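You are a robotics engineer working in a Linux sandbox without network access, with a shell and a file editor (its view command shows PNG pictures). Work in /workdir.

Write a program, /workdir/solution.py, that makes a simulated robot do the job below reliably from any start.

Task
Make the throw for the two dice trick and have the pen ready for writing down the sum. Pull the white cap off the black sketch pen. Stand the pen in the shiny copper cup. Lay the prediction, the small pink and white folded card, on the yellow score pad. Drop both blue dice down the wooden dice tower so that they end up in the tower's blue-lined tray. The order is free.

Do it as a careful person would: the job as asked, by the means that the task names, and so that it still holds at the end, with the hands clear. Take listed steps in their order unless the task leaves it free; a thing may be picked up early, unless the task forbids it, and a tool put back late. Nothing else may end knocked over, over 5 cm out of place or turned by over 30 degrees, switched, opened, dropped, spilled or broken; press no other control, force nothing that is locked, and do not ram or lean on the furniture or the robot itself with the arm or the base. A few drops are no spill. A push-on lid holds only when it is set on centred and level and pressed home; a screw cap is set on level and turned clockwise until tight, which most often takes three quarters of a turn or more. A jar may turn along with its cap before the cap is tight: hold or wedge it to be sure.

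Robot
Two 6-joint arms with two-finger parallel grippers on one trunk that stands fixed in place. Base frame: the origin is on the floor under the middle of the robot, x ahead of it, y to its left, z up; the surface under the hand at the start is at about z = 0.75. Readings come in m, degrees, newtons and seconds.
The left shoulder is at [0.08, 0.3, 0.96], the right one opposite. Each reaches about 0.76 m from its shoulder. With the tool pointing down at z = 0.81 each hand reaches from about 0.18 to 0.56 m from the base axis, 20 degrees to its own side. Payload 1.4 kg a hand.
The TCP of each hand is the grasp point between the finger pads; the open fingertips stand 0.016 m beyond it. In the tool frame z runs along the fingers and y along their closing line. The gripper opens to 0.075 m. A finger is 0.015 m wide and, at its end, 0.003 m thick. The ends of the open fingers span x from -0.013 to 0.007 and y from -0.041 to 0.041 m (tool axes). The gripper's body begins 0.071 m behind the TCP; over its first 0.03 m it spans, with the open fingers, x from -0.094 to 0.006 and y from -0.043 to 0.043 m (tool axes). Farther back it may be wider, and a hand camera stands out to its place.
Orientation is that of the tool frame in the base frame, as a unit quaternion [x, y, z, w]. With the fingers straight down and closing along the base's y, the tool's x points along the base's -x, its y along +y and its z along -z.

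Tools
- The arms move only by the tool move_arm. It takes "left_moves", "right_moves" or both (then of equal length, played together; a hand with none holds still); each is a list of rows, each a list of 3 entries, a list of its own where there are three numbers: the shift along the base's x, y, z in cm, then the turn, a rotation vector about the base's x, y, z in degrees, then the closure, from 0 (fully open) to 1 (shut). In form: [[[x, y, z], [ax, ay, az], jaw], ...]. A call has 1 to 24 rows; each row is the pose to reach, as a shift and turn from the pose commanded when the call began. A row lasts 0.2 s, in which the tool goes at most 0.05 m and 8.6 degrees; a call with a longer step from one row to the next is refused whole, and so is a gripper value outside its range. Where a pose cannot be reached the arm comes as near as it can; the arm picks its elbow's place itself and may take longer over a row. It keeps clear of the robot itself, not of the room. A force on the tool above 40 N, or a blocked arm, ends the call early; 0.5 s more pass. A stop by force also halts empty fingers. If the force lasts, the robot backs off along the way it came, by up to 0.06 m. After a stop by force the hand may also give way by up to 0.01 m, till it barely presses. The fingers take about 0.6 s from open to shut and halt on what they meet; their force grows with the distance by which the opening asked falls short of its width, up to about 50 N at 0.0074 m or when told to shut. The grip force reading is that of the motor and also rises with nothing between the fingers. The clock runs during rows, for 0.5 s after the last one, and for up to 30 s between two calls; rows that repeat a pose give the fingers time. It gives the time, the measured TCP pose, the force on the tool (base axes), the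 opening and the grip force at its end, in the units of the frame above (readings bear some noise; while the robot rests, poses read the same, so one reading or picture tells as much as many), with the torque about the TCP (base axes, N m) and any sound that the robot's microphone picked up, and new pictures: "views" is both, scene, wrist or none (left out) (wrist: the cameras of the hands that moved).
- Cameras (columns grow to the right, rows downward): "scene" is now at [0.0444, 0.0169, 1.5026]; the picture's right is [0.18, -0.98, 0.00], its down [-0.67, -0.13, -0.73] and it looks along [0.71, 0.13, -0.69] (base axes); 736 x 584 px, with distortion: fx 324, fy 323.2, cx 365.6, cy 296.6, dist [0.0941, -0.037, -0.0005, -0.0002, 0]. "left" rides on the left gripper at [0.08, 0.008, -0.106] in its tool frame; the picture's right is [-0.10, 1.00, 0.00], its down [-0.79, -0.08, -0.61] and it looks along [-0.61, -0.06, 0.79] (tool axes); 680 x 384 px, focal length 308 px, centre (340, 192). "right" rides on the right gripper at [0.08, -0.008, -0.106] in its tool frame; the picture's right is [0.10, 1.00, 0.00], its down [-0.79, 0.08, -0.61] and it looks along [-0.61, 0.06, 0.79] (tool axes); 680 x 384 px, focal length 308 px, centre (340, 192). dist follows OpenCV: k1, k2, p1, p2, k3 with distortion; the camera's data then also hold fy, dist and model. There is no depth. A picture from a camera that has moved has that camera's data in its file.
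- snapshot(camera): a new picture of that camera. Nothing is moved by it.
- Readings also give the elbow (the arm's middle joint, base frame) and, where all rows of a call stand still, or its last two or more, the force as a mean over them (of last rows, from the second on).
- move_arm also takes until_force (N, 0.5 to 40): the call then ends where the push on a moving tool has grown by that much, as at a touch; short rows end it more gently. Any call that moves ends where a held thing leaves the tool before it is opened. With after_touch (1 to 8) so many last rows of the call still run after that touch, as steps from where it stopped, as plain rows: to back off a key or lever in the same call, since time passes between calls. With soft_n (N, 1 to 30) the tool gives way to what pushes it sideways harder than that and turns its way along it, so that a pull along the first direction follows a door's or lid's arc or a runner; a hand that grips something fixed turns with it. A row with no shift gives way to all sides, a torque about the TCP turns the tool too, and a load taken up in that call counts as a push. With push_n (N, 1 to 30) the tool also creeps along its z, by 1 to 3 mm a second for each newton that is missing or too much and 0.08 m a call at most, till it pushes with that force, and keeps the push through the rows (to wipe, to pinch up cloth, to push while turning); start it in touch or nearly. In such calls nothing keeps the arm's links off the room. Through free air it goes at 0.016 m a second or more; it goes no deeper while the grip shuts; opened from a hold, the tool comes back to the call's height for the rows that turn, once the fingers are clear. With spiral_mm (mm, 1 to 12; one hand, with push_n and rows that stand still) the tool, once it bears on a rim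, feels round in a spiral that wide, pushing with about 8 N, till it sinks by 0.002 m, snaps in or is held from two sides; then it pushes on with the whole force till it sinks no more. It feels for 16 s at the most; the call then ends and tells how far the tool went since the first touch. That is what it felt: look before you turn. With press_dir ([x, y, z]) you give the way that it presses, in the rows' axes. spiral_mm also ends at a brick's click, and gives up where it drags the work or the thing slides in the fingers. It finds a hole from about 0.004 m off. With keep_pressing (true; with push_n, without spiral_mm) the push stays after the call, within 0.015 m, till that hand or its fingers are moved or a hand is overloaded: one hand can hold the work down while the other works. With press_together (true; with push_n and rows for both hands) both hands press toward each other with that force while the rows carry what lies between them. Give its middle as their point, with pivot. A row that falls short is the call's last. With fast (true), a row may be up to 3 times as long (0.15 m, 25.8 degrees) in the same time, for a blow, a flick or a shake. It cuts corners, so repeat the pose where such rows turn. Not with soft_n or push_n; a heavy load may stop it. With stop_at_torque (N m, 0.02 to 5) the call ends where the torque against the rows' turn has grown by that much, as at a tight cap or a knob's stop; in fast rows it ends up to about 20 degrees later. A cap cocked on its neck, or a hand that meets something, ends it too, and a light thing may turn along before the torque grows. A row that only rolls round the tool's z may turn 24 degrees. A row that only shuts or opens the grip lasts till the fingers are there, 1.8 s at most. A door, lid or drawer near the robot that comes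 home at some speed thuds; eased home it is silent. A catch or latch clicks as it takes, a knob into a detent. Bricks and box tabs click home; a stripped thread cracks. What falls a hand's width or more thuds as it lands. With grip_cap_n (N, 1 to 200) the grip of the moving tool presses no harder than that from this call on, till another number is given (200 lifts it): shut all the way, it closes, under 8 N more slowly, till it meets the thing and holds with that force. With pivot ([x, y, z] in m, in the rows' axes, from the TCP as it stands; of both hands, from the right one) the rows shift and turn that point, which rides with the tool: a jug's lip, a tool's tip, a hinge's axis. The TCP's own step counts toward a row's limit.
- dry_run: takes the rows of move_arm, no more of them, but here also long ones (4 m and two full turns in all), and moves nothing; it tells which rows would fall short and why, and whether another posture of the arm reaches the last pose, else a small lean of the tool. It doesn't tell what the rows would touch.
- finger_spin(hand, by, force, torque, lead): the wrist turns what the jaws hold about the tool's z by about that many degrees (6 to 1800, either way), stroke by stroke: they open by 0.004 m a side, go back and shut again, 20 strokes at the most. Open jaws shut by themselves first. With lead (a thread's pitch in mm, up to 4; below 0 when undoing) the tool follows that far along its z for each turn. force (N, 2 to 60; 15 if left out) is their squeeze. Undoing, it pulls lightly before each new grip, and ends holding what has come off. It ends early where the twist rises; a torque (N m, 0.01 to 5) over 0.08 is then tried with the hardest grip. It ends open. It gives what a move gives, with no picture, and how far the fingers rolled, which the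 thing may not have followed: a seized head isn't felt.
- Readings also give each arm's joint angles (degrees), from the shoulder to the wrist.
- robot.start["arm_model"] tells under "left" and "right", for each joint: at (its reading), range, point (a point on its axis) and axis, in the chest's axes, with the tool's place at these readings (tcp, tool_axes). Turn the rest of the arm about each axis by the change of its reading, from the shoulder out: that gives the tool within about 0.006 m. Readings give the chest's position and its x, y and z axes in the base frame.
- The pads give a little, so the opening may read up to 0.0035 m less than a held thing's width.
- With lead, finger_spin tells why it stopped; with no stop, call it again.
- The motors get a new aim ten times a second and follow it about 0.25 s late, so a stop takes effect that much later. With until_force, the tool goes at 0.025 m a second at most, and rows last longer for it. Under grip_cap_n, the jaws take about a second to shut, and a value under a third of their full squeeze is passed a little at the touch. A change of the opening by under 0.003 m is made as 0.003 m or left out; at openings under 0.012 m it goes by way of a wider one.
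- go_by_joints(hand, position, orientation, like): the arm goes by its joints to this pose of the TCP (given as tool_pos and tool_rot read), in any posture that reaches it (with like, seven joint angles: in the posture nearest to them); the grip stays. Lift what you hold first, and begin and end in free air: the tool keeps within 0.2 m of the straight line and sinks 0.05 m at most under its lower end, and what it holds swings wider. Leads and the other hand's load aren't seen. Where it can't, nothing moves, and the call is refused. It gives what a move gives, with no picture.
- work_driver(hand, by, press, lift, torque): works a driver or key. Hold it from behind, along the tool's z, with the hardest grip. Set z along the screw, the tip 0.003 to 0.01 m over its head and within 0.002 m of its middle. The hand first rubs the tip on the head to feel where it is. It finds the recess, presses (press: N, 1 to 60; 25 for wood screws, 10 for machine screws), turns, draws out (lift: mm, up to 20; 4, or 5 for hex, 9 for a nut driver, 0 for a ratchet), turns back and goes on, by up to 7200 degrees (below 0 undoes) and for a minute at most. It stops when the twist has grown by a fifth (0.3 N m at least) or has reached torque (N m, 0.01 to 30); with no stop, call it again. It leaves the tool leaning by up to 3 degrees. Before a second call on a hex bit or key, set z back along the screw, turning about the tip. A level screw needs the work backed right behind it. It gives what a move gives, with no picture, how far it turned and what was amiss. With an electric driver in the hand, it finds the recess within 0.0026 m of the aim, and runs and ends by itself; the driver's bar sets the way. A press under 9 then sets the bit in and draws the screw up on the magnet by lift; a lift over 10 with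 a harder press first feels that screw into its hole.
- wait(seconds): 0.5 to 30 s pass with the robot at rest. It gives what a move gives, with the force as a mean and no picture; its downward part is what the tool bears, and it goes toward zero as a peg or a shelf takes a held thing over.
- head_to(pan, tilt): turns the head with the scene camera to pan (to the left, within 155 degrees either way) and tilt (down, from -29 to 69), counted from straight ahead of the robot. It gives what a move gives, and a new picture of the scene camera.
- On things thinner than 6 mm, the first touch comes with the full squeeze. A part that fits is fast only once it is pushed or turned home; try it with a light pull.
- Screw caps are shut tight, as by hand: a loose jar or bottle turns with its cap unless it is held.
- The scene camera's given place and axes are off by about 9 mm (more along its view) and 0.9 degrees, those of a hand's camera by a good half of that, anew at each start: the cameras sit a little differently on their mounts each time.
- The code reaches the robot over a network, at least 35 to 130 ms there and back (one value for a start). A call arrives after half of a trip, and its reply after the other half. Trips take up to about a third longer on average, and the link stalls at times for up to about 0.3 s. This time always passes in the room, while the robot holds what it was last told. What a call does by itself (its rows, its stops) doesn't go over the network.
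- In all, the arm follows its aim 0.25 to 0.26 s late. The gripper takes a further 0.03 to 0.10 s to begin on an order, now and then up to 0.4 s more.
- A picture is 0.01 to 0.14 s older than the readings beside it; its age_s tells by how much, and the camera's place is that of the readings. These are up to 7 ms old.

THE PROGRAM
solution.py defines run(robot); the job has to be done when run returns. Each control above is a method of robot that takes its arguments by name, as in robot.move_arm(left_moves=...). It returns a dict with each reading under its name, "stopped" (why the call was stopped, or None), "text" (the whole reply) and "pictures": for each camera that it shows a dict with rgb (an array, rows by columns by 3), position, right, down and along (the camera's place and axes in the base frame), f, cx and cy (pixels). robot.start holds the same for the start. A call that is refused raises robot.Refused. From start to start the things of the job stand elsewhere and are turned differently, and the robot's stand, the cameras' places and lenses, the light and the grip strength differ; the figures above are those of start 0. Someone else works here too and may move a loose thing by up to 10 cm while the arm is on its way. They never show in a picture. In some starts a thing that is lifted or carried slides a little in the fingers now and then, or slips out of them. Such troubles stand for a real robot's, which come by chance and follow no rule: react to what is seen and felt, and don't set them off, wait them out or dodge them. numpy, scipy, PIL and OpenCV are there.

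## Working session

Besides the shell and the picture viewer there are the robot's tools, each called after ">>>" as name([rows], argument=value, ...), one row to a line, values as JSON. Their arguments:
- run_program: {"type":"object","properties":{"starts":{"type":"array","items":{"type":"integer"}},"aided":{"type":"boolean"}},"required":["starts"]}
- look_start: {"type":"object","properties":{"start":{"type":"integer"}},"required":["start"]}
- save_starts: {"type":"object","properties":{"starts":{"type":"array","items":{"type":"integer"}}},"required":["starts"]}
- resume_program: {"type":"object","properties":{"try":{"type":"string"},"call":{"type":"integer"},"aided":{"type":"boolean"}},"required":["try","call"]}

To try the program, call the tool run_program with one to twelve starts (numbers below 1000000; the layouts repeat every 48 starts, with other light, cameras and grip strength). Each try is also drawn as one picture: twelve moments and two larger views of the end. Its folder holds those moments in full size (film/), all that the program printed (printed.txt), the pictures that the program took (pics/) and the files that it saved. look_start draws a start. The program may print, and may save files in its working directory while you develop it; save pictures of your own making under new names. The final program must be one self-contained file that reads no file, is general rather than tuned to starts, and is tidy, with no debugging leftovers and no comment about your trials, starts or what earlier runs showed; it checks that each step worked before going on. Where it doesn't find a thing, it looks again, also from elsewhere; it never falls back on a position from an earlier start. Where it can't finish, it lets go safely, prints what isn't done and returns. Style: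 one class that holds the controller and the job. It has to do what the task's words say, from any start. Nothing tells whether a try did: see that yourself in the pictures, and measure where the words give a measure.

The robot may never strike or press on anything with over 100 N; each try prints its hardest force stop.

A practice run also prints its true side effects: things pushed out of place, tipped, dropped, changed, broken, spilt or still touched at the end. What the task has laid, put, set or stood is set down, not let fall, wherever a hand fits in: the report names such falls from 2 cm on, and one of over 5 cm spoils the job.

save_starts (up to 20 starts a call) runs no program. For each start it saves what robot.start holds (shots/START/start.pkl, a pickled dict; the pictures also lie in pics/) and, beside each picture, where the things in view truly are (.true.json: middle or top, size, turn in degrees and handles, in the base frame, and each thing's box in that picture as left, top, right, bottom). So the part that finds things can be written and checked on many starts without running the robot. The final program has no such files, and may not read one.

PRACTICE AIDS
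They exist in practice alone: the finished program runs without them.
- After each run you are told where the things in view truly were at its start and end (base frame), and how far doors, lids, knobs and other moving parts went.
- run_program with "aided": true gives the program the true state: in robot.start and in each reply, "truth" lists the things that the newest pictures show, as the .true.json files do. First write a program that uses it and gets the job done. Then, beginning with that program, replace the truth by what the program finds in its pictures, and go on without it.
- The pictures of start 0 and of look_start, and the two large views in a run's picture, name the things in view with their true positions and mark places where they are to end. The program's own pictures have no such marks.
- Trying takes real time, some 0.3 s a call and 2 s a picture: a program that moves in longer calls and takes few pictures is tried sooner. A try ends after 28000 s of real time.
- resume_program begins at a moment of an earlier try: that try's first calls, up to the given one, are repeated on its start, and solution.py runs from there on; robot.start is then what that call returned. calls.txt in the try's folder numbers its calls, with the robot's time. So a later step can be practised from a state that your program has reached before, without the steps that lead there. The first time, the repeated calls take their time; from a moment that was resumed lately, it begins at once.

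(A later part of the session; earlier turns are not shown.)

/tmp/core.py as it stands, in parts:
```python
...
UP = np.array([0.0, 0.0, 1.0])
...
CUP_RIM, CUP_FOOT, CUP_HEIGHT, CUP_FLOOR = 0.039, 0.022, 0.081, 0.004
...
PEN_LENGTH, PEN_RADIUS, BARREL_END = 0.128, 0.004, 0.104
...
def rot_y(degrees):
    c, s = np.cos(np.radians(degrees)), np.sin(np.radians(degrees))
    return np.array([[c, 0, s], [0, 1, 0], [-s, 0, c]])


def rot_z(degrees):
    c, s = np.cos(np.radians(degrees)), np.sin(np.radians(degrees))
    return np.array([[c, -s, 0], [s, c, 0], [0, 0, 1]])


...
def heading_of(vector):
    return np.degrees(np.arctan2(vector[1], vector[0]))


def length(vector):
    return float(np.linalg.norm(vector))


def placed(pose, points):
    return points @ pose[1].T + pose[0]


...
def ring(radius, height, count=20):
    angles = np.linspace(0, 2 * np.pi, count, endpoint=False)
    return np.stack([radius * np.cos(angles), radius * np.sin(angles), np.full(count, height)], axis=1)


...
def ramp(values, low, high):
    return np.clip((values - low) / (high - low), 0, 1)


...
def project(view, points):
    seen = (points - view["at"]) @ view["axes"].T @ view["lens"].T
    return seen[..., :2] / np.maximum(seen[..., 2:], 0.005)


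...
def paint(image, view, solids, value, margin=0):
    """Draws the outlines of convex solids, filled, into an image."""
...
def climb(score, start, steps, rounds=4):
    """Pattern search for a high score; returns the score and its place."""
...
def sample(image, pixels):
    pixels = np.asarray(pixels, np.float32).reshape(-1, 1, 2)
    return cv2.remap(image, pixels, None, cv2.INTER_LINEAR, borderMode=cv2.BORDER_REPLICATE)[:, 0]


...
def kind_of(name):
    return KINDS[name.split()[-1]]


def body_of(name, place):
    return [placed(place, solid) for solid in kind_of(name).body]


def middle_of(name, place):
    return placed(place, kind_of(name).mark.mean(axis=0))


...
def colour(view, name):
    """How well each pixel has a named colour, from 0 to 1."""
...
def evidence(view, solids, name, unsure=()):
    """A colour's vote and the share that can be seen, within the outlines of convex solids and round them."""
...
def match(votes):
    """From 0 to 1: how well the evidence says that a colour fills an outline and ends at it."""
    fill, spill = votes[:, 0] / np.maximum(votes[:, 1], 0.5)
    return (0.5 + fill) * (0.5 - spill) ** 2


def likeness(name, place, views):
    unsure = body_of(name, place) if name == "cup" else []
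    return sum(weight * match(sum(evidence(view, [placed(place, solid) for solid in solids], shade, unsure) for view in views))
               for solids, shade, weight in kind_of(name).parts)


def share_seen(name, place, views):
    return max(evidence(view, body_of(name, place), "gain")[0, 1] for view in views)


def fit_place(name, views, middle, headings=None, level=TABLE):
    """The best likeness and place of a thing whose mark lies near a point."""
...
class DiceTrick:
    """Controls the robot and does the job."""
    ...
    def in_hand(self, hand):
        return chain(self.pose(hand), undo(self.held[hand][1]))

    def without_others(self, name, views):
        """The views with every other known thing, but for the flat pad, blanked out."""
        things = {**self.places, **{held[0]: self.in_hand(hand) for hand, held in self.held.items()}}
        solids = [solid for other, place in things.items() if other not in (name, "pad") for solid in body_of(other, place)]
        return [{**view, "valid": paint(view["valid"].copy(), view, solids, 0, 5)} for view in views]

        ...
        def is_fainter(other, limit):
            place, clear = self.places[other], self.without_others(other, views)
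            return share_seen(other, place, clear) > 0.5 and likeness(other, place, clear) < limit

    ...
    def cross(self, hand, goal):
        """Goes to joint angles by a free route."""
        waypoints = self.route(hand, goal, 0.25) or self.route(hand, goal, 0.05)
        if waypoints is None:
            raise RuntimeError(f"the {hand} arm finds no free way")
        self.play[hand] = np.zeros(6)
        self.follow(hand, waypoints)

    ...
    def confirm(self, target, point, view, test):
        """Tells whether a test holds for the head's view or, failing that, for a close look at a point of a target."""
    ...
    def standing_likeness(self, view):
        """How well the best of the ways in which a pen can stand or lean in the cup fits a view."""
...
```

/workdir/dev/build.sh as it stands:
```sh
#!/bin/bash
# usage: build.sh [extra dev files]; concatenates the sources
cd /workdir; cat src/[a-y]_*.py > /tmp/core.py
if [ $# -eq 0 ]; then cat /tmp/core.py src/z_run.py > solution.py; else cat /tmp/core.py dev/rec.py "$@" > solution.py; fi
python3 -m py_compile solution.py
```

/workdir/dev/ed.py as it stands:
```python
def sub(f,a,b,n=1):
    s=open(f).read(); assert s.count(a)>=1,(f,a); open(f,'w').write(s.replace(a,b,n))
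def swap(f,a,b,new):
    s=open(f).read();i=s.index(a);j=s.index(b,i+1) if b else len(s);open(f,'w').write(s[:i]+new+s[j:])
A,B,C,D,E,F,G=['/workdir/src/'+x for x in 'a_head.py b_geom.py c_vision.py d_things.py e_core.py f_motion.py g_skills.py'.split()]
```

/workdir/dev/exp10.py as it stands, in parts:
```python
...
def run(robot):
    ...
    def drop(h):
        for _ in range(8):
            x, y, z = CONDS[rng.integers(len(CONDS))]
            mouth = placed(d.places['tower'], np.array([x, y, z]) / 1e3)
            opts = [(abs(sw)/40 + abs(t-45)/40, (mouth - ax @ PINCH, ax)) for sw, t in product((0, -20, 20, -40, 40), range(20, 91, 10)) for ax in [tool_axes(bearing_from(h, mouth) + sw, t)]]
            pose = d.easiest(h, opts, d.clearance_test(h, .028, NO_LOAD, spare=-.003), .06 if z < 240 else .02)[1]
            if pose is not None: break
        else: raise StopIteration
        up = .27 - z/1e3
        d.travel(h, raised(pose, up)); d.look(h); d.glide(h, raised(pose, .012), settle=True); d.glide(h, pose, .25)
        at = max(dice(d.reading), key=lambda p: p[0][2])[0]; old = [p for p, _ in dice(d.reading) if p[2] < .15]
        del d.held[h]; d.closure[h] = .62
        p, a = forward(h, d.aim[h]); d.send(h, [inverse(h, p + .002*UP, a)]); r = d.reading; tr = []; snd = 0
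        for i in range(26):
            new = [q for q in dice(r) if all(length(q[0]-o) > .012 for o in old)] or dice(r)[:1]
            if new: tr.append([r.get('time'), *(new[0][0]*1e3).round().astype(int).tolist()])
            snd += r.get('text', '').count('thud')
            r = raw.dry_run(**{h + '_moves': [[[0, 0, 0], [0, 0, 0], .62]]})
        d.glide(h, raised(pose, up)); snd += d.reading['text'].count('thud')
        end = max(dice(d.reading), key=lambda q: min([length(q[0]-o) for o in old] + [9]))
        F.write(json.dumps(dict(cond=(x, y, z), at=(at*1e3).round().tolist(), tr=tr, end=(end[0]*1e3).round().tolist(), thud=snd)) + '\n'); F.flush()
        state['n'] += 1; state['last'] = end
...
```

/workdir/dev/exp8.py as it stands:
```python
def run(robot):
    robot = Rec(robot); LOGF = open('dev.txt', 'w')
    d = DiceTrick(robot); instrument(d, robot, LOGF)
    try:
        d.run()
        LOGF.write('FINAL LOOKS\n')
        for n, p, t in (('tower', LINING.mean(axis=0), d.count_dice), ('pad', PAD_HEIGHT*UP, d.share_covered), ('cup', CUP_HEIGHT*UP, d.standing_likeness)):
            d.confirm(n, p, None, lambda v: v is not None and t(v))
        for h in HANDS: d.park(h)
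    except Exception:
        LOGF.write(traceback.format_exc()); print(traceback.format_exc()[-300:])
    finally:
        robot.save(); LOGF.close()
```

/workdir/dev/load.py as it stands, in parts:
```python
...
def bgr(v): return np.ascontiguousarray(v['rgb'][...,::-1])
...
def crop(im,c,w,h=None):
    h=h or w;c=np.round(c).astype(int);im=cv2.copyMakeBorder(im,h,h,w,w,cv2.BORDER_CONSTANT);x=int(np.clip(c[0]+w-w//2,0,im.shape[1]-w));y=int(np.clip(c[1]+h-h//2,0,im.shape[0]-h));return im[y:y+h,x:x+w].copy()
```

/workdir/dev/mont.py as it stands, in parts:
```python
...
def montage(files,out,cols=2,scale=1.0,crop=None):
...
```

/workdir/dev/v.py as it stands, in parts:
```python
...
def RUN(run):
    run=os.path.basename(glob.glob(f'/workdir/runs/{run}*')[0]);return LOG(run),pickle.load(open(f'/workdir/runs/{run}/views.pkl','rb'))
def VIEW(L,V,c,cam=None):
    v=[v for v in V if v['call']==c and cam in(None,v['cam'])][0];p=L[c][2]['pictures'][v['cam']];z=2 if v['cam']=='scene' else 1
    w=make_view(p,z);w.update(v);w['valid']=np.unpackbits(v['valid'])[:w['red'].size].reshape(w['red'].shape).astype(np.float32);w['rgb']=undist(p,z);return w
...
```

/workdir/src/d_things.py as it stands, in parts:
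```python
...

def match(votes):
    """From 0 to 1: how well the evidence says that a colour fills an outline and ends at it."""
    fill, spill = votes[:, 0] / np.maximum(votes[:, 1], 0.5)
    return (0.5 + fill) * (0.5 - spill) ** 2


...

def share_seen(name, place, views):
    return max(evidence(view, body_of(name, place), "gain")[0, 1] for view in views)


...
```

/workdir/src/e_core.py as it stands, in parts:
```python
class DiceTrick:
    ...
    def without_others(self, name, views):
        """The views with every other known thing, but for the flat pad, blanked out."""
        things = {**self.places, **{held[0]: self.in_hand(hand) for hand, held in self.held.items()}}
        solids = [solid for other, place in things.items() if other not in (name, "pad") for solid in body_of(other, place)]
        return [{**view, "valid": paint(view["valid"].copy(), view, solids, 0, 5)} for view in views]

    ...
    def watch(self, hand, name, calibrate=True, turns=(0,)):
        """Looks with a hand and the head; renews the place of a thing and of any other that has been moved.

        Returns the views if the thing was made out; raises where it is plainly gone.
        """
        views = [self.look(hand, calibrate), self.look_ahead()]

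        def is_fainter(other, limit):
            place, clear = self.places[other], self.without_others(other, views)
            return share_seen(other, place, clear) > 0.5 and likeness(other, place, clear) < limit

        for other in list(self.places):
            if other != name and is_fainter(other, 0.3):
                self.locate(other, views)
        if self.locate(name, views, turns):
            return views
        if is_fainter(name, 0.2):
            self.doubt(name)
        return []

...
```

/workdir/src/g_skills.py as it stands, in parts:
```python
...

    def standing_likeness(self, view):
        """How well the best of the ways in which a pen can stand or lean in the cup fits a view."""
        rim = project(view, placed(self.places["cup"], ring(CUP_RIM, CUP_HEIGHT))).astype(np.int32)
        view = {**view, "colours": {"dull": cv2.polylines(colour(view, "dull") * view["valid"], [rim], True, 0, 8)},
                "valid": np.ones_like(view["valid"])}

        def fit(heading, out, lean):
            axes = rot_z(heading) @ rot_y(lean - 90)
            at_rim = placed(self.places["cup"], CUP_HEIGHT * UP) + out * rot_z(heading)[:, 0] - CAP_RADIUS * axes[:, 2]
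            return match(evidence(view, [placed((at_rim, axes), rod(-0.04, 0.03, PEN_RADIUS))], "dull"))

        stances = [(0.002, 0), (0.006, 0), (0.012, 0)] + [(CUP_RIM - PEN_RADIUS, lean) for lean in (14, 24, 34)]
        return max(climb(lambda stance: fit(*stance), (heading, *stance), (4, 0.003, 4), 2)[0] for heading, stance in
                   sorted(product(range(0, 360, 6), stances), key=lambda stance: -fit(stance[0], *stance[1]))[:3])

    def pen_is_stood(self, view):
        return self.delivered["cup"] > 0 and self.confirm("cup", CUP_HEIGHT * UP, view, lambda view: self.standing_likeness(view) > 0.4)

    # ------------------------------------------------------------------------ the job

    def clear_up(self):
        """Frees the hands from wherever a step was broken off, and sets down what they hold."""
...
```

View /workdir/view/a.png

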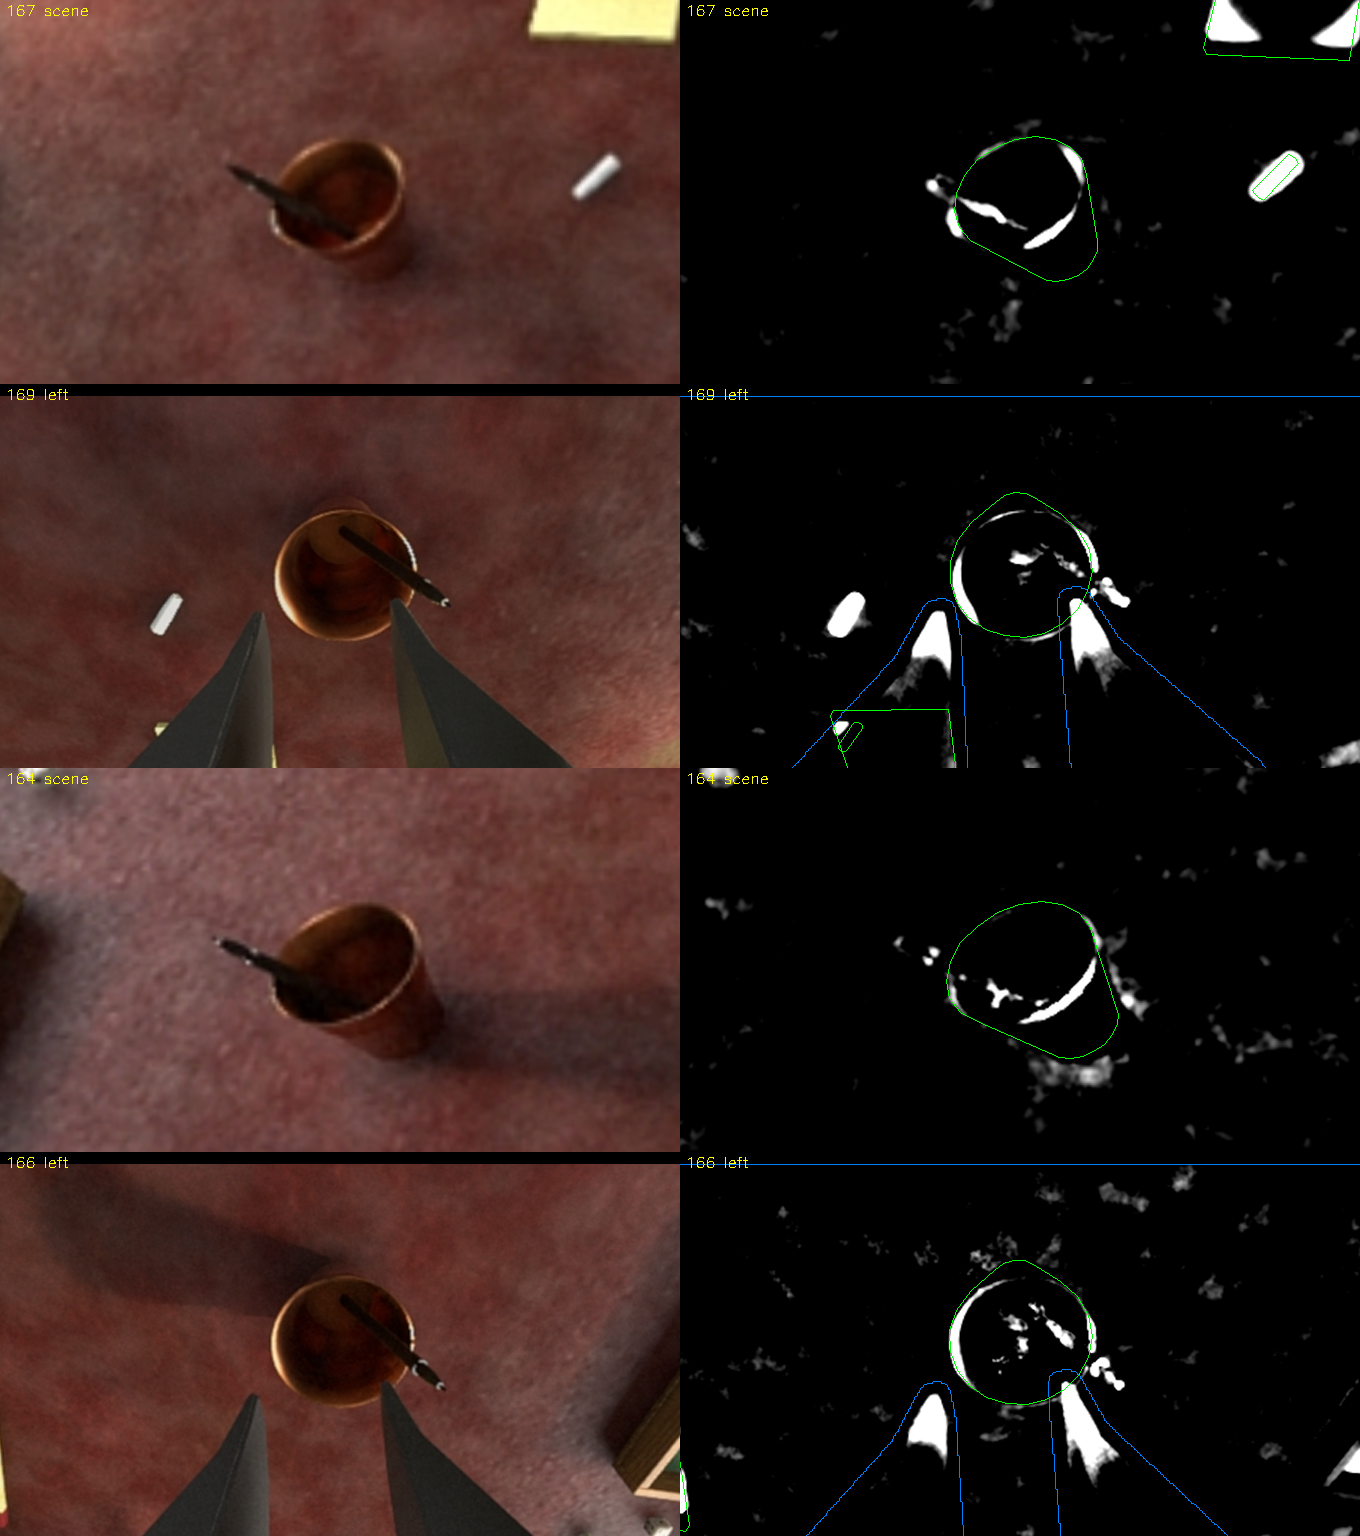

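```bash
cd /workdir; for r in 020_start96150 020_start3710; do echo == $r; grep -n "locate barrel.*True\|TROUBLE\|close_on\|grip .* 0 ->" runs/$r/dev.txt | awk -F'#' '$NF+0>168' | cut -c1-120 | head -24; done
```

```text
== 020_start96150
250:    locate barrel [view184] -> True [497, -190, 750]h-78 q=0.59 #184 0.9s
255:TROUBLE the barrel is not where it was seen #187
290:    locate barrel [view204] -> True [660, 115, 750]h-180 q=0.46 #204 0.8s
295:    locate barrel [view206,view207]  -> True [623, 117, 750]h-7 q=0.56 #207 1.4s
311:TROUBLE no hand can take the pen #207
365:    > close_on left pen [468, 126, 765]h-41t15 #231
367:     grip left 0 -> 0  #232 0.0s
370:TROUBLE the left hand missed the pen #234
425:    > close_on left pen [466, 127, 764]h-41t30 #260
427:     grip left 0 -> 0  #261 0.0s
430:TROUBLE the left hand missed the pen #263
485:    > close_on left pen [466, 127, 764]h-42t30 #287
487:     grip left 0 -> 0  #288 0.0s
490:TROUBLE the left hand missed the pen #290
545:    > close_on left pen [466, 128, 764]h-41t30 #316
547:     grip left 0 -> 0  #317 0.0s
550:TROUBLE the left hand missed the pen #319
605:    > close_on left pen [466, 126, 764]h-42t30 #343
607:     grip left 0 -> 0  #344 0.0s
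610:TROUBLE the left hand missed the pen #346
== 020_start3710
237:TROUBLE the barrel is not where it was seen #171
263:    locate barrel [view180] -> True [460, 472, 750]h44 q=0.60 #180 0.9s
268:TROUBLE the barrel is not where it was seen #183
```

```bash
cd /workdir; sed -n 286,345p runs/020_start96150/dev.txt | grep -v plan_pick | cut -c1-130 | head -40; python3 dev/v.py 020_start96150 184 204 206 206:thin
```

```text
    hand_view left True -> view202 play [-0.0, 0.0, 0.1, 0.1, -0.0, -0.1] #202 0.3s
    locate barrel [view202] -> False - #202 1.1s
    travel left [379, 97, 885]h-4t0 ->  err [-1.4, 1.5, -2.2] F [-1.8, 0.5, -1.1] #203 0.0s
    hand_view left True -> view204 play [-0.1, 0.1, 0.1, 0.1, 0.3, 0.1] #204 0.2s
    locate barrel [view204] -> True [660, 115, 750]h-180 q=0.46 #204 0.8s
   > inspect barrel #205
    travel left [524, 134, 875]h-19t15 ->  err [0.8, -0.8, 1.9] F [-7.6, 1.8, -0.8] #205 0.0s
    hand_view left True -> view206 play [0.1, -0.0, -0.0, 0.0, -0.1, -0.1] #206 0.2s
    locate cap [view206,view207] -> False [551, 130, 750]h140 q=0.25 #207 0.4s
    locate barrel [view206,view207]  -> True [623, 117, 750]h-7 q=0.56 #207 1.4s
  > shift pen [10] [90,60]  #208
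TROUBLE no hand can take the pen #207
 > clear_up  #208
 > survey  #209
  locate tower [view210] -> True [592, -297, 750]h16 q=0.75 #210 1.8s
  locate cup [view210] -> True [369, 299, 750]h0 q=0.78 #210 0.1s
  locate pad [view210] -> True [608, 168, 750]h86 q=0.88 #210 0.1s
  locate first die [view210] -> False - #210 0.0s
  locate second die [view210] -> False - #210 0.0s
  locate pen [view210] -> False - #210 1.0s
  locate card [view210] -> False - #210 0.4s
 count_dice view210 -> 2  #210 0.4s
 share_covered view210 -> 0.2219  #210 0.0s
 standing_likeness view210 -> 0.2901636  #210 0.1s
 travel left [329, 294, 966]h-0t0 ->  err [0.2, 0.4, -1.3] F [-1.6, 1.2, -1.1] #211 0.0s
 hand_view left True -> view212 play [-0.0, -0.0, -0.0, -0.1, -0.0, 0.1] #212 0.3s
 locate cup [view212] -> True [374, 302, 750]h0 q=0.86 #212 0.1s
 standing_likeness view212 -> 0.32852405  #212 0.2s
 > stand_pen  #213
  > find_pen  #213
   > need cup pen #213
    travel right [407, -253, 923]h6t15 ->  err [1.0, -1.1, -0.9] F [-4.6, -0.3, 0.2] #214 0.1s
    hand_view right True -> view215 play [-0.0, -0.0, -0.0, -0.0, 0.0, 0.1] #215 0.3s
    locate pen [view215] -> False - #215 0.9s
    travel left [355, 372, 940]h-16t0 ->  err [-0.5, 0.2, -0.4] F [-3.9, -0.6, -1.0] #217 0.1s
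    hand_view left True -> view218 play [-0.0, -0.0, -0.0, -0.1, -0.1, 0.1] #218 0.3s
    locate pen [view218] -> True [510, 81, 750]h136 q=0.53 #218 1.1s
   > inspect pen #219
    travel left [421, 140, 890]h-23t0 ->  err [-0.9, -1.4, 0.8] F [-3.6, 1.7, -0.3] #219 0.1s
    hand_view left True -> view220 play [-0.1, 0.1, 0.1, 0.1, 0.1, -0.0] #220 0.3s
```

View /workdir/view/a.png

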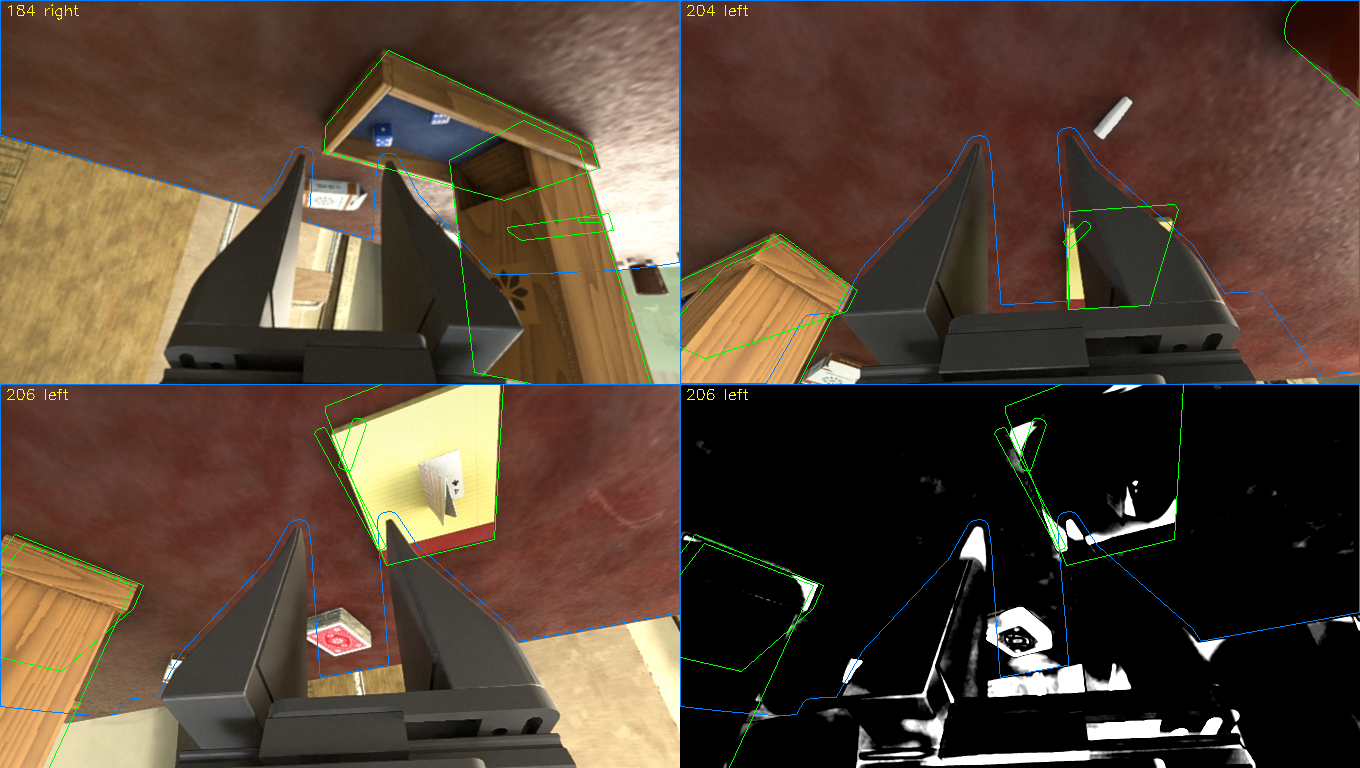

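```bash
cd /workdir; cat > /tmp/e.py <<'E'
exec(open('/workdir/dev/ed.py').read())
swap(D,'def match(votes):','def share_seen','''def likeness(name, place, views, sharpness=2):
    """From 0 to 1: how well a thing's colours fill its outline and, with some `sharpness`, end at it."""
    unsure, total = body_of(name, place) if name == "cup" else [], 0.0
    for solids, shade, weight in kind_of(name).parts:
        votes = sum(evidence(view, [placed(place, solid) for solid in solids], shade, unsure) for view in views)
        fill, spill = votes[:, 0] / np.maximum(votes[:, 1], 0.5)
        total += weight * (0.5 + fill) * (0.5 - spill) ** sharpness
    return total


''')
sub(E,'''        """The views with every other known thing, but for the flat pad, blanked out."""
        things = {**self.places, **{held[0]: self.in_hand(hand) for hand, held in self.held.items()}}
        solids = [solid for other, place in things.items() if other not in (name, "pad") for solid in body_of(other, place)]
''','''        """The views with every other known thing blanked out; a die is seen on the pad, too."""
        things = {**self.places, **{held[0]: self.in_hand(hand) for hand, held in self.held.items()}}
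        spared = (name, "pad") if kind_of(name).shade in ("blue", "pale", "copper", "wood") else (name,)
        solids = [solid for other, place in things.items() if other not in spared for solid in body_of(other, place)]
''')
sub(E,'''        def is_fainter(other, limit):
            place, clear = self.places[other], self.without_others(other, views)
            return share_seen(other, place, clear) > 0.5 and likeness(other, place, clear) < limit

        for other in list(self.places):
            if other != name and is_fainter(other, 0.3):
''','''        def is_faint(other, sharpness):
            place, clear = self.places[other], self.without_others(other, views)
            return share_seen(other, place, clear) > 0.5 and likeness(other, place, clear, sharpness) < 0.3

        for other in list(self.places):
            if other != name and is_faint(other, 2):
''')
sub(E,'if is_fainter(name, 0.2):','if is_faint(name, 0):')
swap(G,'    def standing_likeness','    def pen_is_stood','''    def standing_likeness(self, view):
        """How well a dark or grey line fits the best of the ways in which a pen can stand or lean in the cup."""
        image = np.dstack([np.log(view["light"]), 2 * view["red"]])
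        rim = placed(self.places["cup"], CUP_HEIGHT * UP)

        def fit(heading, out, lean):
            axes = rot_z(heading) @ rot_y(lean - 90)
            line = rim + out * rot_z(heading)[:, 0] + np.outer(np.linspace(-0.035, 0.035, 24), axes[:, 0])
            across = np.cross(axes[:, 0], (line[12] - view["at"]) / length(line[12] - view["at"]))
            if length(across) < 0.3:
                return 0.0
            pixels = [project(view, line + side * 2.2 * PEN_RADIUS * across / length(across)) for side in (0, 1, -1)]
            middle, *sides = (sample(image, row) for row in pixels)
            depth = (np.minimum(*sides) - middle).max(axis=1) * sample(view["valid"], pixels[0])
            return float(np.sqrt(ramp(depth, 0.08, 0.25).reshape(2, -1).mean(axis=1).prod()))

        stances = [(0.002, 0), (0.006, 0), (0.012, 0)] + [(CUP_RIM - PEN_RADIUS, lean) for lean in (14, 24, 34)]
        rough = sorted(product(range(0, 360, 5), stances), key=lambda option: -fit(option[0], *option[1]))
        return max(climb(lambda stance: fit(*stance), (heading, *stance), (3, 0.002, 3), 2)[0] for heading, stance in rough[:3])

''')
E
python3 /tmp/e.py; grep -n "match(" src/*.py; dev/build.sh dev/exp8.py; cat dev/load.py | head -20
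cat > dev/t_cup.py <<'E'
exec(open('/workdir/dev/v.py').read().split("if __name__")[0])
import re
for run in sys.argv[1:]:
    L,V=RUN(run);txt=open(glob.glob(f'runs/{run}*/dev.txt')[0]).read()
    class R: start=L[0][2]
    d=DiceTrick(R);T=[int(c) for c in re.findall(r'standing_likeness view(\d+)',txt)];T=T[:2]+T[-1:]
    if not T: continue
    Fs=[v['call'] for v in V if 'cup' in v['places'] and v['call']<T[0]-25 and not v['held']]
    def sc(c,f):
        w=VIEW(L,V,c);d.places=dict(w['places']);n='cup'
        if w['cam']!='scene': d.places[n]=fit_place(n,[w],middle_of(n,d.places[n]),[heading_of(d.places[n][1][:,0])])[1]
        return f(w)
    cam=lambda c:[v for v in V if v['call']==c][0]['cam']
    near=lambda c,n:cam(c)!='scene' and share_seen(n,(w:=VIEW(L,V,c))['places'][n],[w])>.8
    Fc=[c for c in Fs if near(c,'cup')][:5]+[c for c in Fs if cam(c)=='scene'][::5][:3]
    print(run,'pen',[cam(c)[0]+str(round(float(sc(c,d.standing_likeness)),2)) for c in T],'empty',[cam(c)[0]+str(round(float(sc(c,d.standing_likeness)),2)) for c in Fc])
E
R=$(ls runs | grep -E "^0(18|19|20|21)_"); (OMP_NUM_THREADS=1 python3 dev/t_cup.py $(echo "$R" | head -13) > /tmp/a 2>&1 & OMP_NUM_THREADS=1 python3 dev/t_cup.py $(echo "$R" | tail -n +14) > /tmp/b 2>&1; wait); cat /tmp/a /tmp/b | tr -d "'"
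```

```text
import sys;sys.path.insert(0,'/workdir/dev')
from util import *
import glob as _g
exec(''.join(open(f).read() for f in sorted(_g.glob('/workdir/src/[a-y]_*.py'))))
def LOG(run): return pickle.load(open(f'/workdir/runs/{run}/log.pkl','rb'))
RUNS=['013_start0','012_start2','012_start3','013_start5','013_start7','013_start9','013_start11','013_start13']
def DATA(run):
    L=LOG(run);V=pickle.load(open(f'/workdir/runs/{run}/views.pkl','rb'));s=int(run.split('start')[1])
    pic=[r for n,k,r in L if n=='head_to'][0]['pictures']['scene']
    head=make_view(pic,2);head.update(V['head']);head['rgb']=undist(pic,2.0);out=[]
    for v in V['views']:
        r=L[v['call']][2];p=r['pictures'][v['hand']];w=make_view(p);w.update(at=v['at'],axes=v['axes'],rgb=p['rgb'],tag=v['tag'],hand=v['hand'])
        paint(w['valid'],{**w,'at':v['mount'][0],'axes':v['mount'][1]},finger_solids(r[v['hand']+'_width']),0,4);out.append(w)
    return s,head,out
def undist(picture,zoom):
    lens=np.array([[picture["f"],0,picture["cx"]],[0,picture.get("fy",picture["f"]),picture["cy"]],[0,0,1]]);rgb=picture['rgb']
    maps=cv2.initUndistortRectifyMap(lens,np.array(picture.get("dist",[0.0]*5),float),None,np.diag([zoom,zoom,1.0])@lens,(int(rgb.shape[1]*zoom),int(rgb.shape[0]*zoom)),cv2.CV_32FC1)
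    return cv2.remap(rgb,*maps,cv2.INTER_LINEAR)
def bgr(v): return np.ascontiguousarray(v['rgb'][...,::-1])
def wire(im,v,pts,col=(0,255,0),k=1):
018_start0 pen [s1.0, l1.0, l1.0] empty [s0.91, s0.0, s0.0]
018_start13 pen [s0.88, l1.0, l1.0] empty [r0.64, s0.75, s1.0, s1.0]
018_start18 pen [s1.0, l1.0, l1.0] empty [s0.7, s0.52, s0.6]
018_start52 pen [s1.0, l1.0, l1.0] empty [l0.55, l0.62, s0.73, s0.0, s1.0]
019_start11 pen [s1.0, l1.0, l1.0] empty [l0.51, l0.59, s0.64, s0.55, s0.66]
019_start12 pen [l0.61, l0.61] empty [r0.85, l0.45, s0.85, s0.73, s0.81]
019_start16 pen [s1.0, l1.0, l1.0] empty [r0.68, l0.65, l0.81, s0.96, s0.67, s0.92]
019_start2 pen [s1.0, l1.0, l1.0] empty [s0.49, s0.39, s0.51]
019_start3 pen [s1.0, l1.0, l1.0] empty [r0.74, s0.75, s0.66, s0.75]
019_start53 pen [s1.0, l1.0, l1.0] empty [s0.87, s0.64, s0.62]
019_start57 pen [s1.0, l1.0, l1.0] empty [s0.72, s0.0, s0.83]
019_start7 pen [s1.0, l1.0, l1.0] empty [l1.0, s0.7, s0.65, s0.72]
020_start16001 pen [s1.0, l1.0, l1.0] empty [s0.81, s0.53, s0.62]
020_start203635 pen [s1.0, l1.0, l1.0] empty [l0.95, s0.68, s0.52, s0.48]
020_start24824 pen [s1.0, l1.0, l1.0] empty [l0.81, l0.79, l0.57, s0.71, s0.0, s0.7]
020_start3710 pen [s1.0, l1.0, l1.0] empty [s0.91, s0.87, s0.19]
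020_start432058 pen [s1.0, l1.0, l1.0] empty [s0.95, s0.0, s0.97]
020_start4849 pen [s1.0, l1.0, l1.0] empty [s0.95, s0.74, s0.0]
020_start720015 pen [s1.0, l1.0, l1.0] empty [s0.6, s0.0, s0.58]
020_start96150 pen [s1.0, l0.92, l0.96] empty [s1.0, s0.0, s0.59]
```

```bash
cd /workdir; cat > dev/c_cup.py <<'E'
exec(open('/workdir/dev/v.py').read().split("if __name__")[0])
import re
out=[]
for run in sys.argv[2:]:
    L,V=RUN(run);txt=open(glob.glob(f'runs/{run}*/dev.txt')[0]).read()
    T=[int(c) for c in re.findall(r'standing_likeness view(\d+)',txt)];T=sorted(set(T[:2]+T[-1:]))
    if not T or run=='019_start12': continue
    Fs=[v['call'] for v in V if 'cup' in v['places'] and v['call']<T[0]-25 and not v['held']]
    cam=lambda c:[v for v in V if v['call']==c][0]['cam']
    near=lambda c,n:cam(c)!='scene' and share_seen(n,(w:=VIEW(L,V,c))['places'][n],[w])>.8
    Fc=[c for c in Fs if near(c,'cup')][:5]+[c for c in Fs if cam(c)=='scene'][::5][:2]
    for c in T+Fc:
        w=VIEW(L,V,c);p=w['places']['cup']
        if w['cam']!='scene': p=fit_place('cup',[w],middle_of('cup',p),[0])[1]
        cx,cy=project(w,placed(p,.07*UP)).astype(int);x0,y0=max(cx-150,0),max(cy-150,0);s=np.s_[y0:cy+150,x0:cx+150]
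        colour(w,'dull');v={k:w[k][s].copy() for k in('red','warm','light','valid','rgb')};v['colours']={'dull':w['colours']['dull'][s].copy()}
        lens=w['lens'].copy();lens[0,2]-=x0;lens[1,2]-=y0;v.update(lens=lens,at=w['at'],axes=w['axes'],zoom=w['zoom'],grounds={},cup=p,run=run,call=c,cam=w['cam'],pen=c in T);out.append(v)
pickle.dump(out,open(sys.argv[1],'wb'))
E
R=$(ls runs | grep -E "^0(18|19|20)_"); (OMP_NUM_THREADS=1 python3 dev/c_cup.py /tmp/cup1.pkl $(echo "$R" | head -10) & OMP_NUM_THREADS=1 python3 dev/c_cup.py /tmp/cup2.pkl $(echo "$R" | tail -n +11); wait)
cat > /tmp/p.py <<'E'
exec(open('/workdir/dev/v.py').read().split("if __name__")[0])
C=pickle.load(open('/tmp/cup1.pkl','rb'))+pickle.load(open('/tmp/cup2.pkl','rb'))
ims=[];seen=set()
for v in C:
    if v['pen'] and (v['run'],v['cam']) not in seen:
        seen.add((v['run'],v['cam']));c=project(v,placed(v['cup'],.08*UP));im=crop(bgr(v),c,190,190).copy();cv2.putText(im,v['run'][9:],(3,12),0,.4,(0,255,255));ims.append(im)
montage(ims,'view/a.png',8)
E
python3 /tmp/p.py
```

```text
(no output)
```

View /workdir/view/a.png

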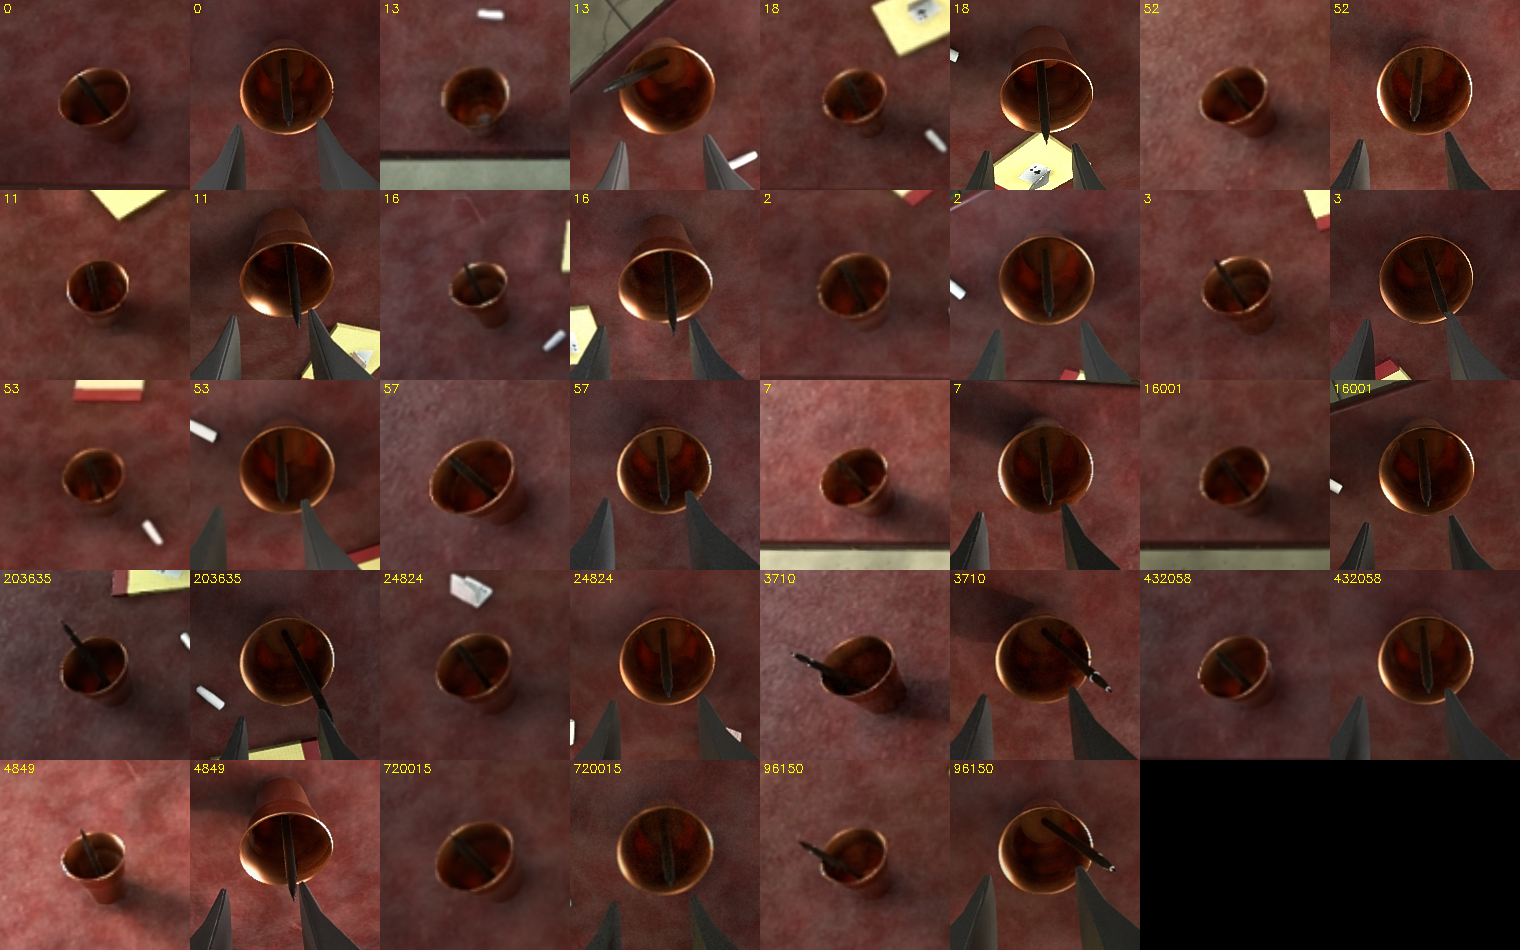

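```bash
cd /workdir; cat > /tmp/p.py <<'E'
exec(open('/workdir/dev/v.py').read().split("if __name__")[0])
C=pickle.load(open('/tmp/cup1.pkl','rb'))+pickle.load(open('/tmp/cup2.pkl','rb'))
def sl(view,lo,hi,a,b,wl,off,minx):
    cup=view['cup']
    outside=paint(np.ones_like(view['valid']),view,body_of('cup',cup),0,3)
    image=np.dstack([np.log(view['light']),view['red']])
    rim = placed(cup, CUP_HEIGHT * UP)
    def fit(heading, out, lean):
        axes = rot_z(heading) @ rot_y(lean - 90)
        line = rim + out * rot_z(heading)[:, 0] + np.outer(np.linspace(lo, hi, 24), axes[:, 0])
        across = np.cross(axes[:, 0], (line[12] - view["at"]) / length(line[12] - view["at"]))
        if length(across) < minx: return 0.0
        pixels = [project(view, line + side * off * PEN_RADIUS * across / length(across)) for side in (0, 1, -1)]
        middle, *sides = (sample(image, row) for row in pixels)
        depth = np.minimum(*sides) - middle
        depth = np.maximum(wl*depth[:,0]*sample(outside,pixels[0]),depth[:,1]) * sample(view["valid"], pixels[0])
        return float(ramp(depth, a, b).mean())
    stances = [(0.002, 0), (0.006, 0), (0.012, 0)] + [(CUP_RIM - PEN_RADIUS, lean) for lean in (14, 24, 34)]
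    rough = sorted(product(range(0, 360, 6), stances), key=lambda option: -fit(option[0], *option[1]))
    return max(climb(lambda stance: fit(*stance), (heading, *stance), (3, 0.002, 3), 2)[0] for heading, stance in rough[:3])
for P in eval(sys.argv[1]):
    S=np.array([sl(v,*P) for v in C]);pen=np.array([v['pen'] for v in C]);sc=np.array([v['cam']=='scene' for v in C])
    print(P)
    for n,m in(('scene',sc),('hand',~sc)): print(' ',n,'pen',np.sort(S[pen&m])[:5].round(2),'empty',np.sort(S[~pen&m])[-5:].round(2))
E
(OMP_NUM_THREADS=1 python3 /tmp/p.py "[(-.05,.035,.05,.2,.5,2.2,.3),(-.05,.035,.1,.25,.5,2.2,.3),(-.04,.035,.03,.12,.5,1.8,.3)]" >/tmp/a & OMP_NUM_THREADS=1 python3 /tmp/p.py "[(-.03,.035,.05,.2,.5,2.2,.3),(-.065,.035,.05,.2,.5,2.2,.3),(-.05,.035,.05,.2,.5,2.2,.45)]" > /tmp/b; wait); cat /tmp/a /tmp/b
```

```text
(-0.05, 0.035, 0.05, 0.2, 0.5, 2.2, 0.3)
  scene pen [0.67 0.71 0.87 0.88 0.9 ] empty [0.87 0.94 0.97 0.99 1.  ]
  hand pen [0.79 0.79 0.8  0.82 0.84] empty [0.42 0.49 0.7  0.72 1.  ]
(-0.05, 0.035, 0.1, 0.25, 0.5, 2.2, 0.3)
  scene pen [0.61 0.63 0.73 0.85 0.87] empty [0.79 0.83 0.9  0.97 1.  ]
  hand pen [0.76 0.78 0.79 0.83 0.88] empty [0.28 0.35 0.68 0.71 0.79]
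(-0.04, 0.035, 0.03, 0.12, 0.5, 1.8, 0.3)
  scene pen [0.72 0.78 0.88 1.   1.  ] empty [0.94 0.95 0.95 1.   1.  ]
  hand pen [0.79 0.83 0.83 0.83 0.96] empty [0.55 0.66 0.79 0.89 1.  ]
(-0.03, 0.035, 0.05, 0.2, 0.5, 2.2, 0.3)
  scene pen [0.73 0.74 0.83 0.89 0.99] empty [0.83 0.84 0.94 0.99 1.  ]
  hand pen [0.72 0.75 0.78 0.83 0.96] empty [0.45 0.54 0.55 0.94 1.  ]
(-0.065, 0.035, 0.05, 0.2, 0.5, 2.2, 0.3)
  scene pen [0.65 0.65 0.7  0.7  0.79] empty [0.88 0.95 0.96 0.99 1.  ]
  hand pen [0.76 0.78 0.79 0.79 0.86] empty [0.38 0.38 0.62 0.74 1.  ]
(-0.05, 0.035, 0.05, 0.2, 0.5, 2.2, 0.45)
  scene pen [0.46 0.67 0.87 0.88 0.9 ] empty [0.65 0.68 0.69 0.7  0.79]
  hand pen [0.79 0.79 0.8  0.82 0.83] empty [0.35 0.35 0.49 0.69 0.81]
```

```bash
cd /workdir; python3 - <<'E'
s=open('/tmp/p.py').read()
s=s.replace("    rim = placed(cup,","    valid=cv2.polylines(view['valid'].copy(),[project(view,placed(cup,ring(CUP_RIM,CUP_HEIGHT))).astype(np.int32)],True,0,th)\n    rim = placed(cup,").replace('sample(view["valid"], pixels[0])','sample(valid, pixels[0])').replace("off,minx):","off,minx,th):")
s=s.replace("    for n,m in","    print([(C[i]['run'],C[i]['call'],S[i].round(2)) for i in np.argsort(-S*~pen)[:3]])\n    for n,m in")
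open('/tmp/p.py','w').write(s)
E
(OMP_NUM_THREADS=1 python3 /tmp/p.py "[(-.05,.035,.05,.2,.5,2.2,.3,8),(-.05,.035,.1,.25,.5,2.2,.4,8),(-.065,.035,.1,.25,.5,2.2,.4,10)]" >/tmp/a & OMP_NUM_THREADS=1 python3 /tmp/p.py "[(-.03,.035,.1,.25,.5,2.2,.4,8),(-.05,.035,.15,.3,.5,2.2,.4,8),(-.05,.035,.1,.25,.5,2.2,.3,12)]" > /tmp/b; wait); cat /tmp/a /tmp/b
```

```text
(-0.05, 0.035, 0.05, 0.2, 0.5, 2.2, 0.3, 8)
[('019_start16', 133, np.float64(1.0)), ('019_start57', 17, np.float64(0.81)), ('019_start3', 16, np.float64(0.75))]
  scene pen [0.66 0.7  0.84 0.86 0.9 ] empty [0.59 0.63 0.66 0.75 0.81]
  hand pen [0.71 0.76 0.76 0.79 0.79] empty [0.32 0.36 0.37 0.42 1.  ]
(-0.05, 0.035, 0.1, 0.25, 0.5, 2.2, 0.4, 8)
[('019_start16', 133, np.float64(0.71)), ('019_start57', 17, np.float64(0.57)), ('019_start3', 16, np.float64(0.43))]
  scene pen [0.52 0.61 0.73 0.82 0.84] empty [0.35 0.4  0.42 0.43 0.57]
  hand pen [0.71 0.75 0.75 0.77 0.78] empty [0.2  0.22 0.24 0.24 0.71]
(-0.065, 0.035, 0.1, 0.25, 0.5, 2.2, 0.4, 10)
[('019_start57', 17, np.float64(0.63)), ('019_start16', 133, np.float64(0.54)), ('020_start432058', 16, np.float64(0.45))]
  scene pen [0.45 0.53 0.67 0.74 0.76] empty [0.26 0.28 0.36 0.45 0.63]
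  hand pen [0.64 0.7  0.72 0.75 0.75] empty [0.21 0.21 0.22 0.24 0.54]
(-0.03, 0.035, 0.1, 0.25, 0.5, 2.2, 0.4, 8)
[('019_start16', 133, np.float64(1.0)), ('020_start203635', 169, np.float64(0.78)), ('018_start0', 15, np.float64(0.54))]
  scene pen [0.57 0.7  0.73 0.79 0.91] empty [0.44 0.49 0.5  0.5  0.54]
  hand pen [0.7  0.74 0.75 0.75 0.79] empty [0.31 0.31 0.33 0.78 1.  ]
(-0.05, 0.035, 0.15, 0.3, 0.5, 2.2, 0.4, 8)
[('019_start16', 133, np.float64(0.73)), ('019_start57', 17, np.float64(0.5)), ('019_start3', 16, np.float64(0.39))]
  scene pen [0.36 0.55 0.55 0.65 0.76] empty [0.34 0.36 0.37 0.39 0.5 ]
  hand pen [0.71 0.71 0.71 0.75 0.75] empty [0.18 0.18 0.21 0.24 0.73]
(-0.05, 0.035, 0.1, 0.25, 0.5, 2.2, 0.3, 12)
[('019_start57', 17, np.float64(0.71)), ('019_start16', 133, np.float64(0.71)), ('020_start432058', 16, np.float64(0.44))]
  scene pen [0.45 0.58 0.73 0.81 0.82] empty [0.34 0.38 0.42 0.44 0.71]
  hand pen [0.7  0.73 0.74 0.75 0.75] empty [0.24 0.25 0.28 0.34 0.71]
```

```bash
cd /workdir; cat > /tmp/e.py <<'E'
exec(open('/workdir/dev/ed.py').read())
swap(G,'    def standing_likeness','    # ------------------------------------------------------------------------ the job','''    def standing_likeness(self, view):
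        """How well a line, greyer than the copper or darker than the table, fits a pen that stands or leans in the cup."""
        cup = self.places["cup"]
        rim = project(view, placed(cup, ring(CUP_RIM, CUP_HEIGHT))).astype(np.int32)
        valid = cv2.polylines(view["valid"].copy(), [rim], True, 0, 8)
        weights = np.dstack([valid, paint(0.5 * valid, view, body_of("cup", cup), 0, 3)])
        image = np.dstack([view["red"], np.log(view["light"])])

        def fit(heading, out, lean):
            along = (rot_z(heading) @ rot_y(lean))[:, 2]
            at_rim = placed(cup, CUP_HEIGHT * UP) + out * rot_z(heading)[:, 0]
            across = np.cross(along, at_rim - view["at"]) / length(at_rim - view["at"])
            if length(across) < 0.4:
                return 0.0
            line, aside = at_rim + np.outer(np.linspace(-0.05, 0.035, 24), along), 2.2 * PEN_RADIUS * across / length(across)
            middle, *sides = (sample(image, project(view, points)) for points in (line, line + aside, line - aside))
            depth = (np.minimum(*sides) - middle) * sample(weights, project(view, line))
            return float(ramp(depth.max(axis=1), 0.1, 0.25).mean())

        stances = [(0.002, 0), (0.006, 0), (0.012, 0)] + [(CUP_RIM - PEN_RADIUS, lean) for lean in (14, 24, 34)]
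        rough = sorted(product(range(0, 360, 6), stances), key=lambda option: -fit(option[0], *option[1]))
        return max(climb(lambda stance: fit(*stance), (heading, *stance), (3, 0.002, 3), 2)[0] for heading, stance in rough[:3])

    def pen_is_stood(self, view):
        return (self.delivered["cup"] > 0 and
                self.confirm("cup", CUP_HEIGHT * UP, view, lambda view: self.standing_likeness(view) > 0.5))

''')
E
python3 /tmp/e.py; cat > /tmp/p.py <<'E'
exec(open('/workdir/dev/v.py').read().split("if __name__")[0])
C=pickle.load(open('/tmp/cup1.pkl','rb'))+pickle.load(open('/tmp/cup2.pkl','rb'))
class D: pass
def sl(v): D.places={'cup':v['cup']}; return DiceTrick.standing_likeness(D,v)
S=np.array([sl(v) for v in C]);pen=np.array([v['pen'] for v in C]);sc=np.array([v['cam']=='scene' for v in C])
for n,m in(('scene',sc),('hand',~sc)): print(' ',n,'pen',np.sort(S[pen&m])[:5].round(2),'empty',np.sort(S[~pen&m])[-5:].round(2))
E
python3 /tmp/p.py
sed -i 's/^CONDS = .*/CONDS = [(0, y, z) for y in (58, 72, 88, 101) for z in (216, 216, 250)][:]; CONDS = [c for c in CONDS if c[2] < 250]; SEED = 1; NMAX = 22/' dev/exp10.py; sed -i 's/for i in range(26):/for i in range(8):/' dev/exp10.py; dev/build.sh dev/exp10.py
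```

```text
  scene pen [0.52 0.63 0.73 0.82 0.85] empty [0.35 0.4  0.42 0.43 0.57]
  hand pen [0.71 0.75 0.77 0.78 0.78] empty [0.22 0.24 0.24 0.24 0.71]
```

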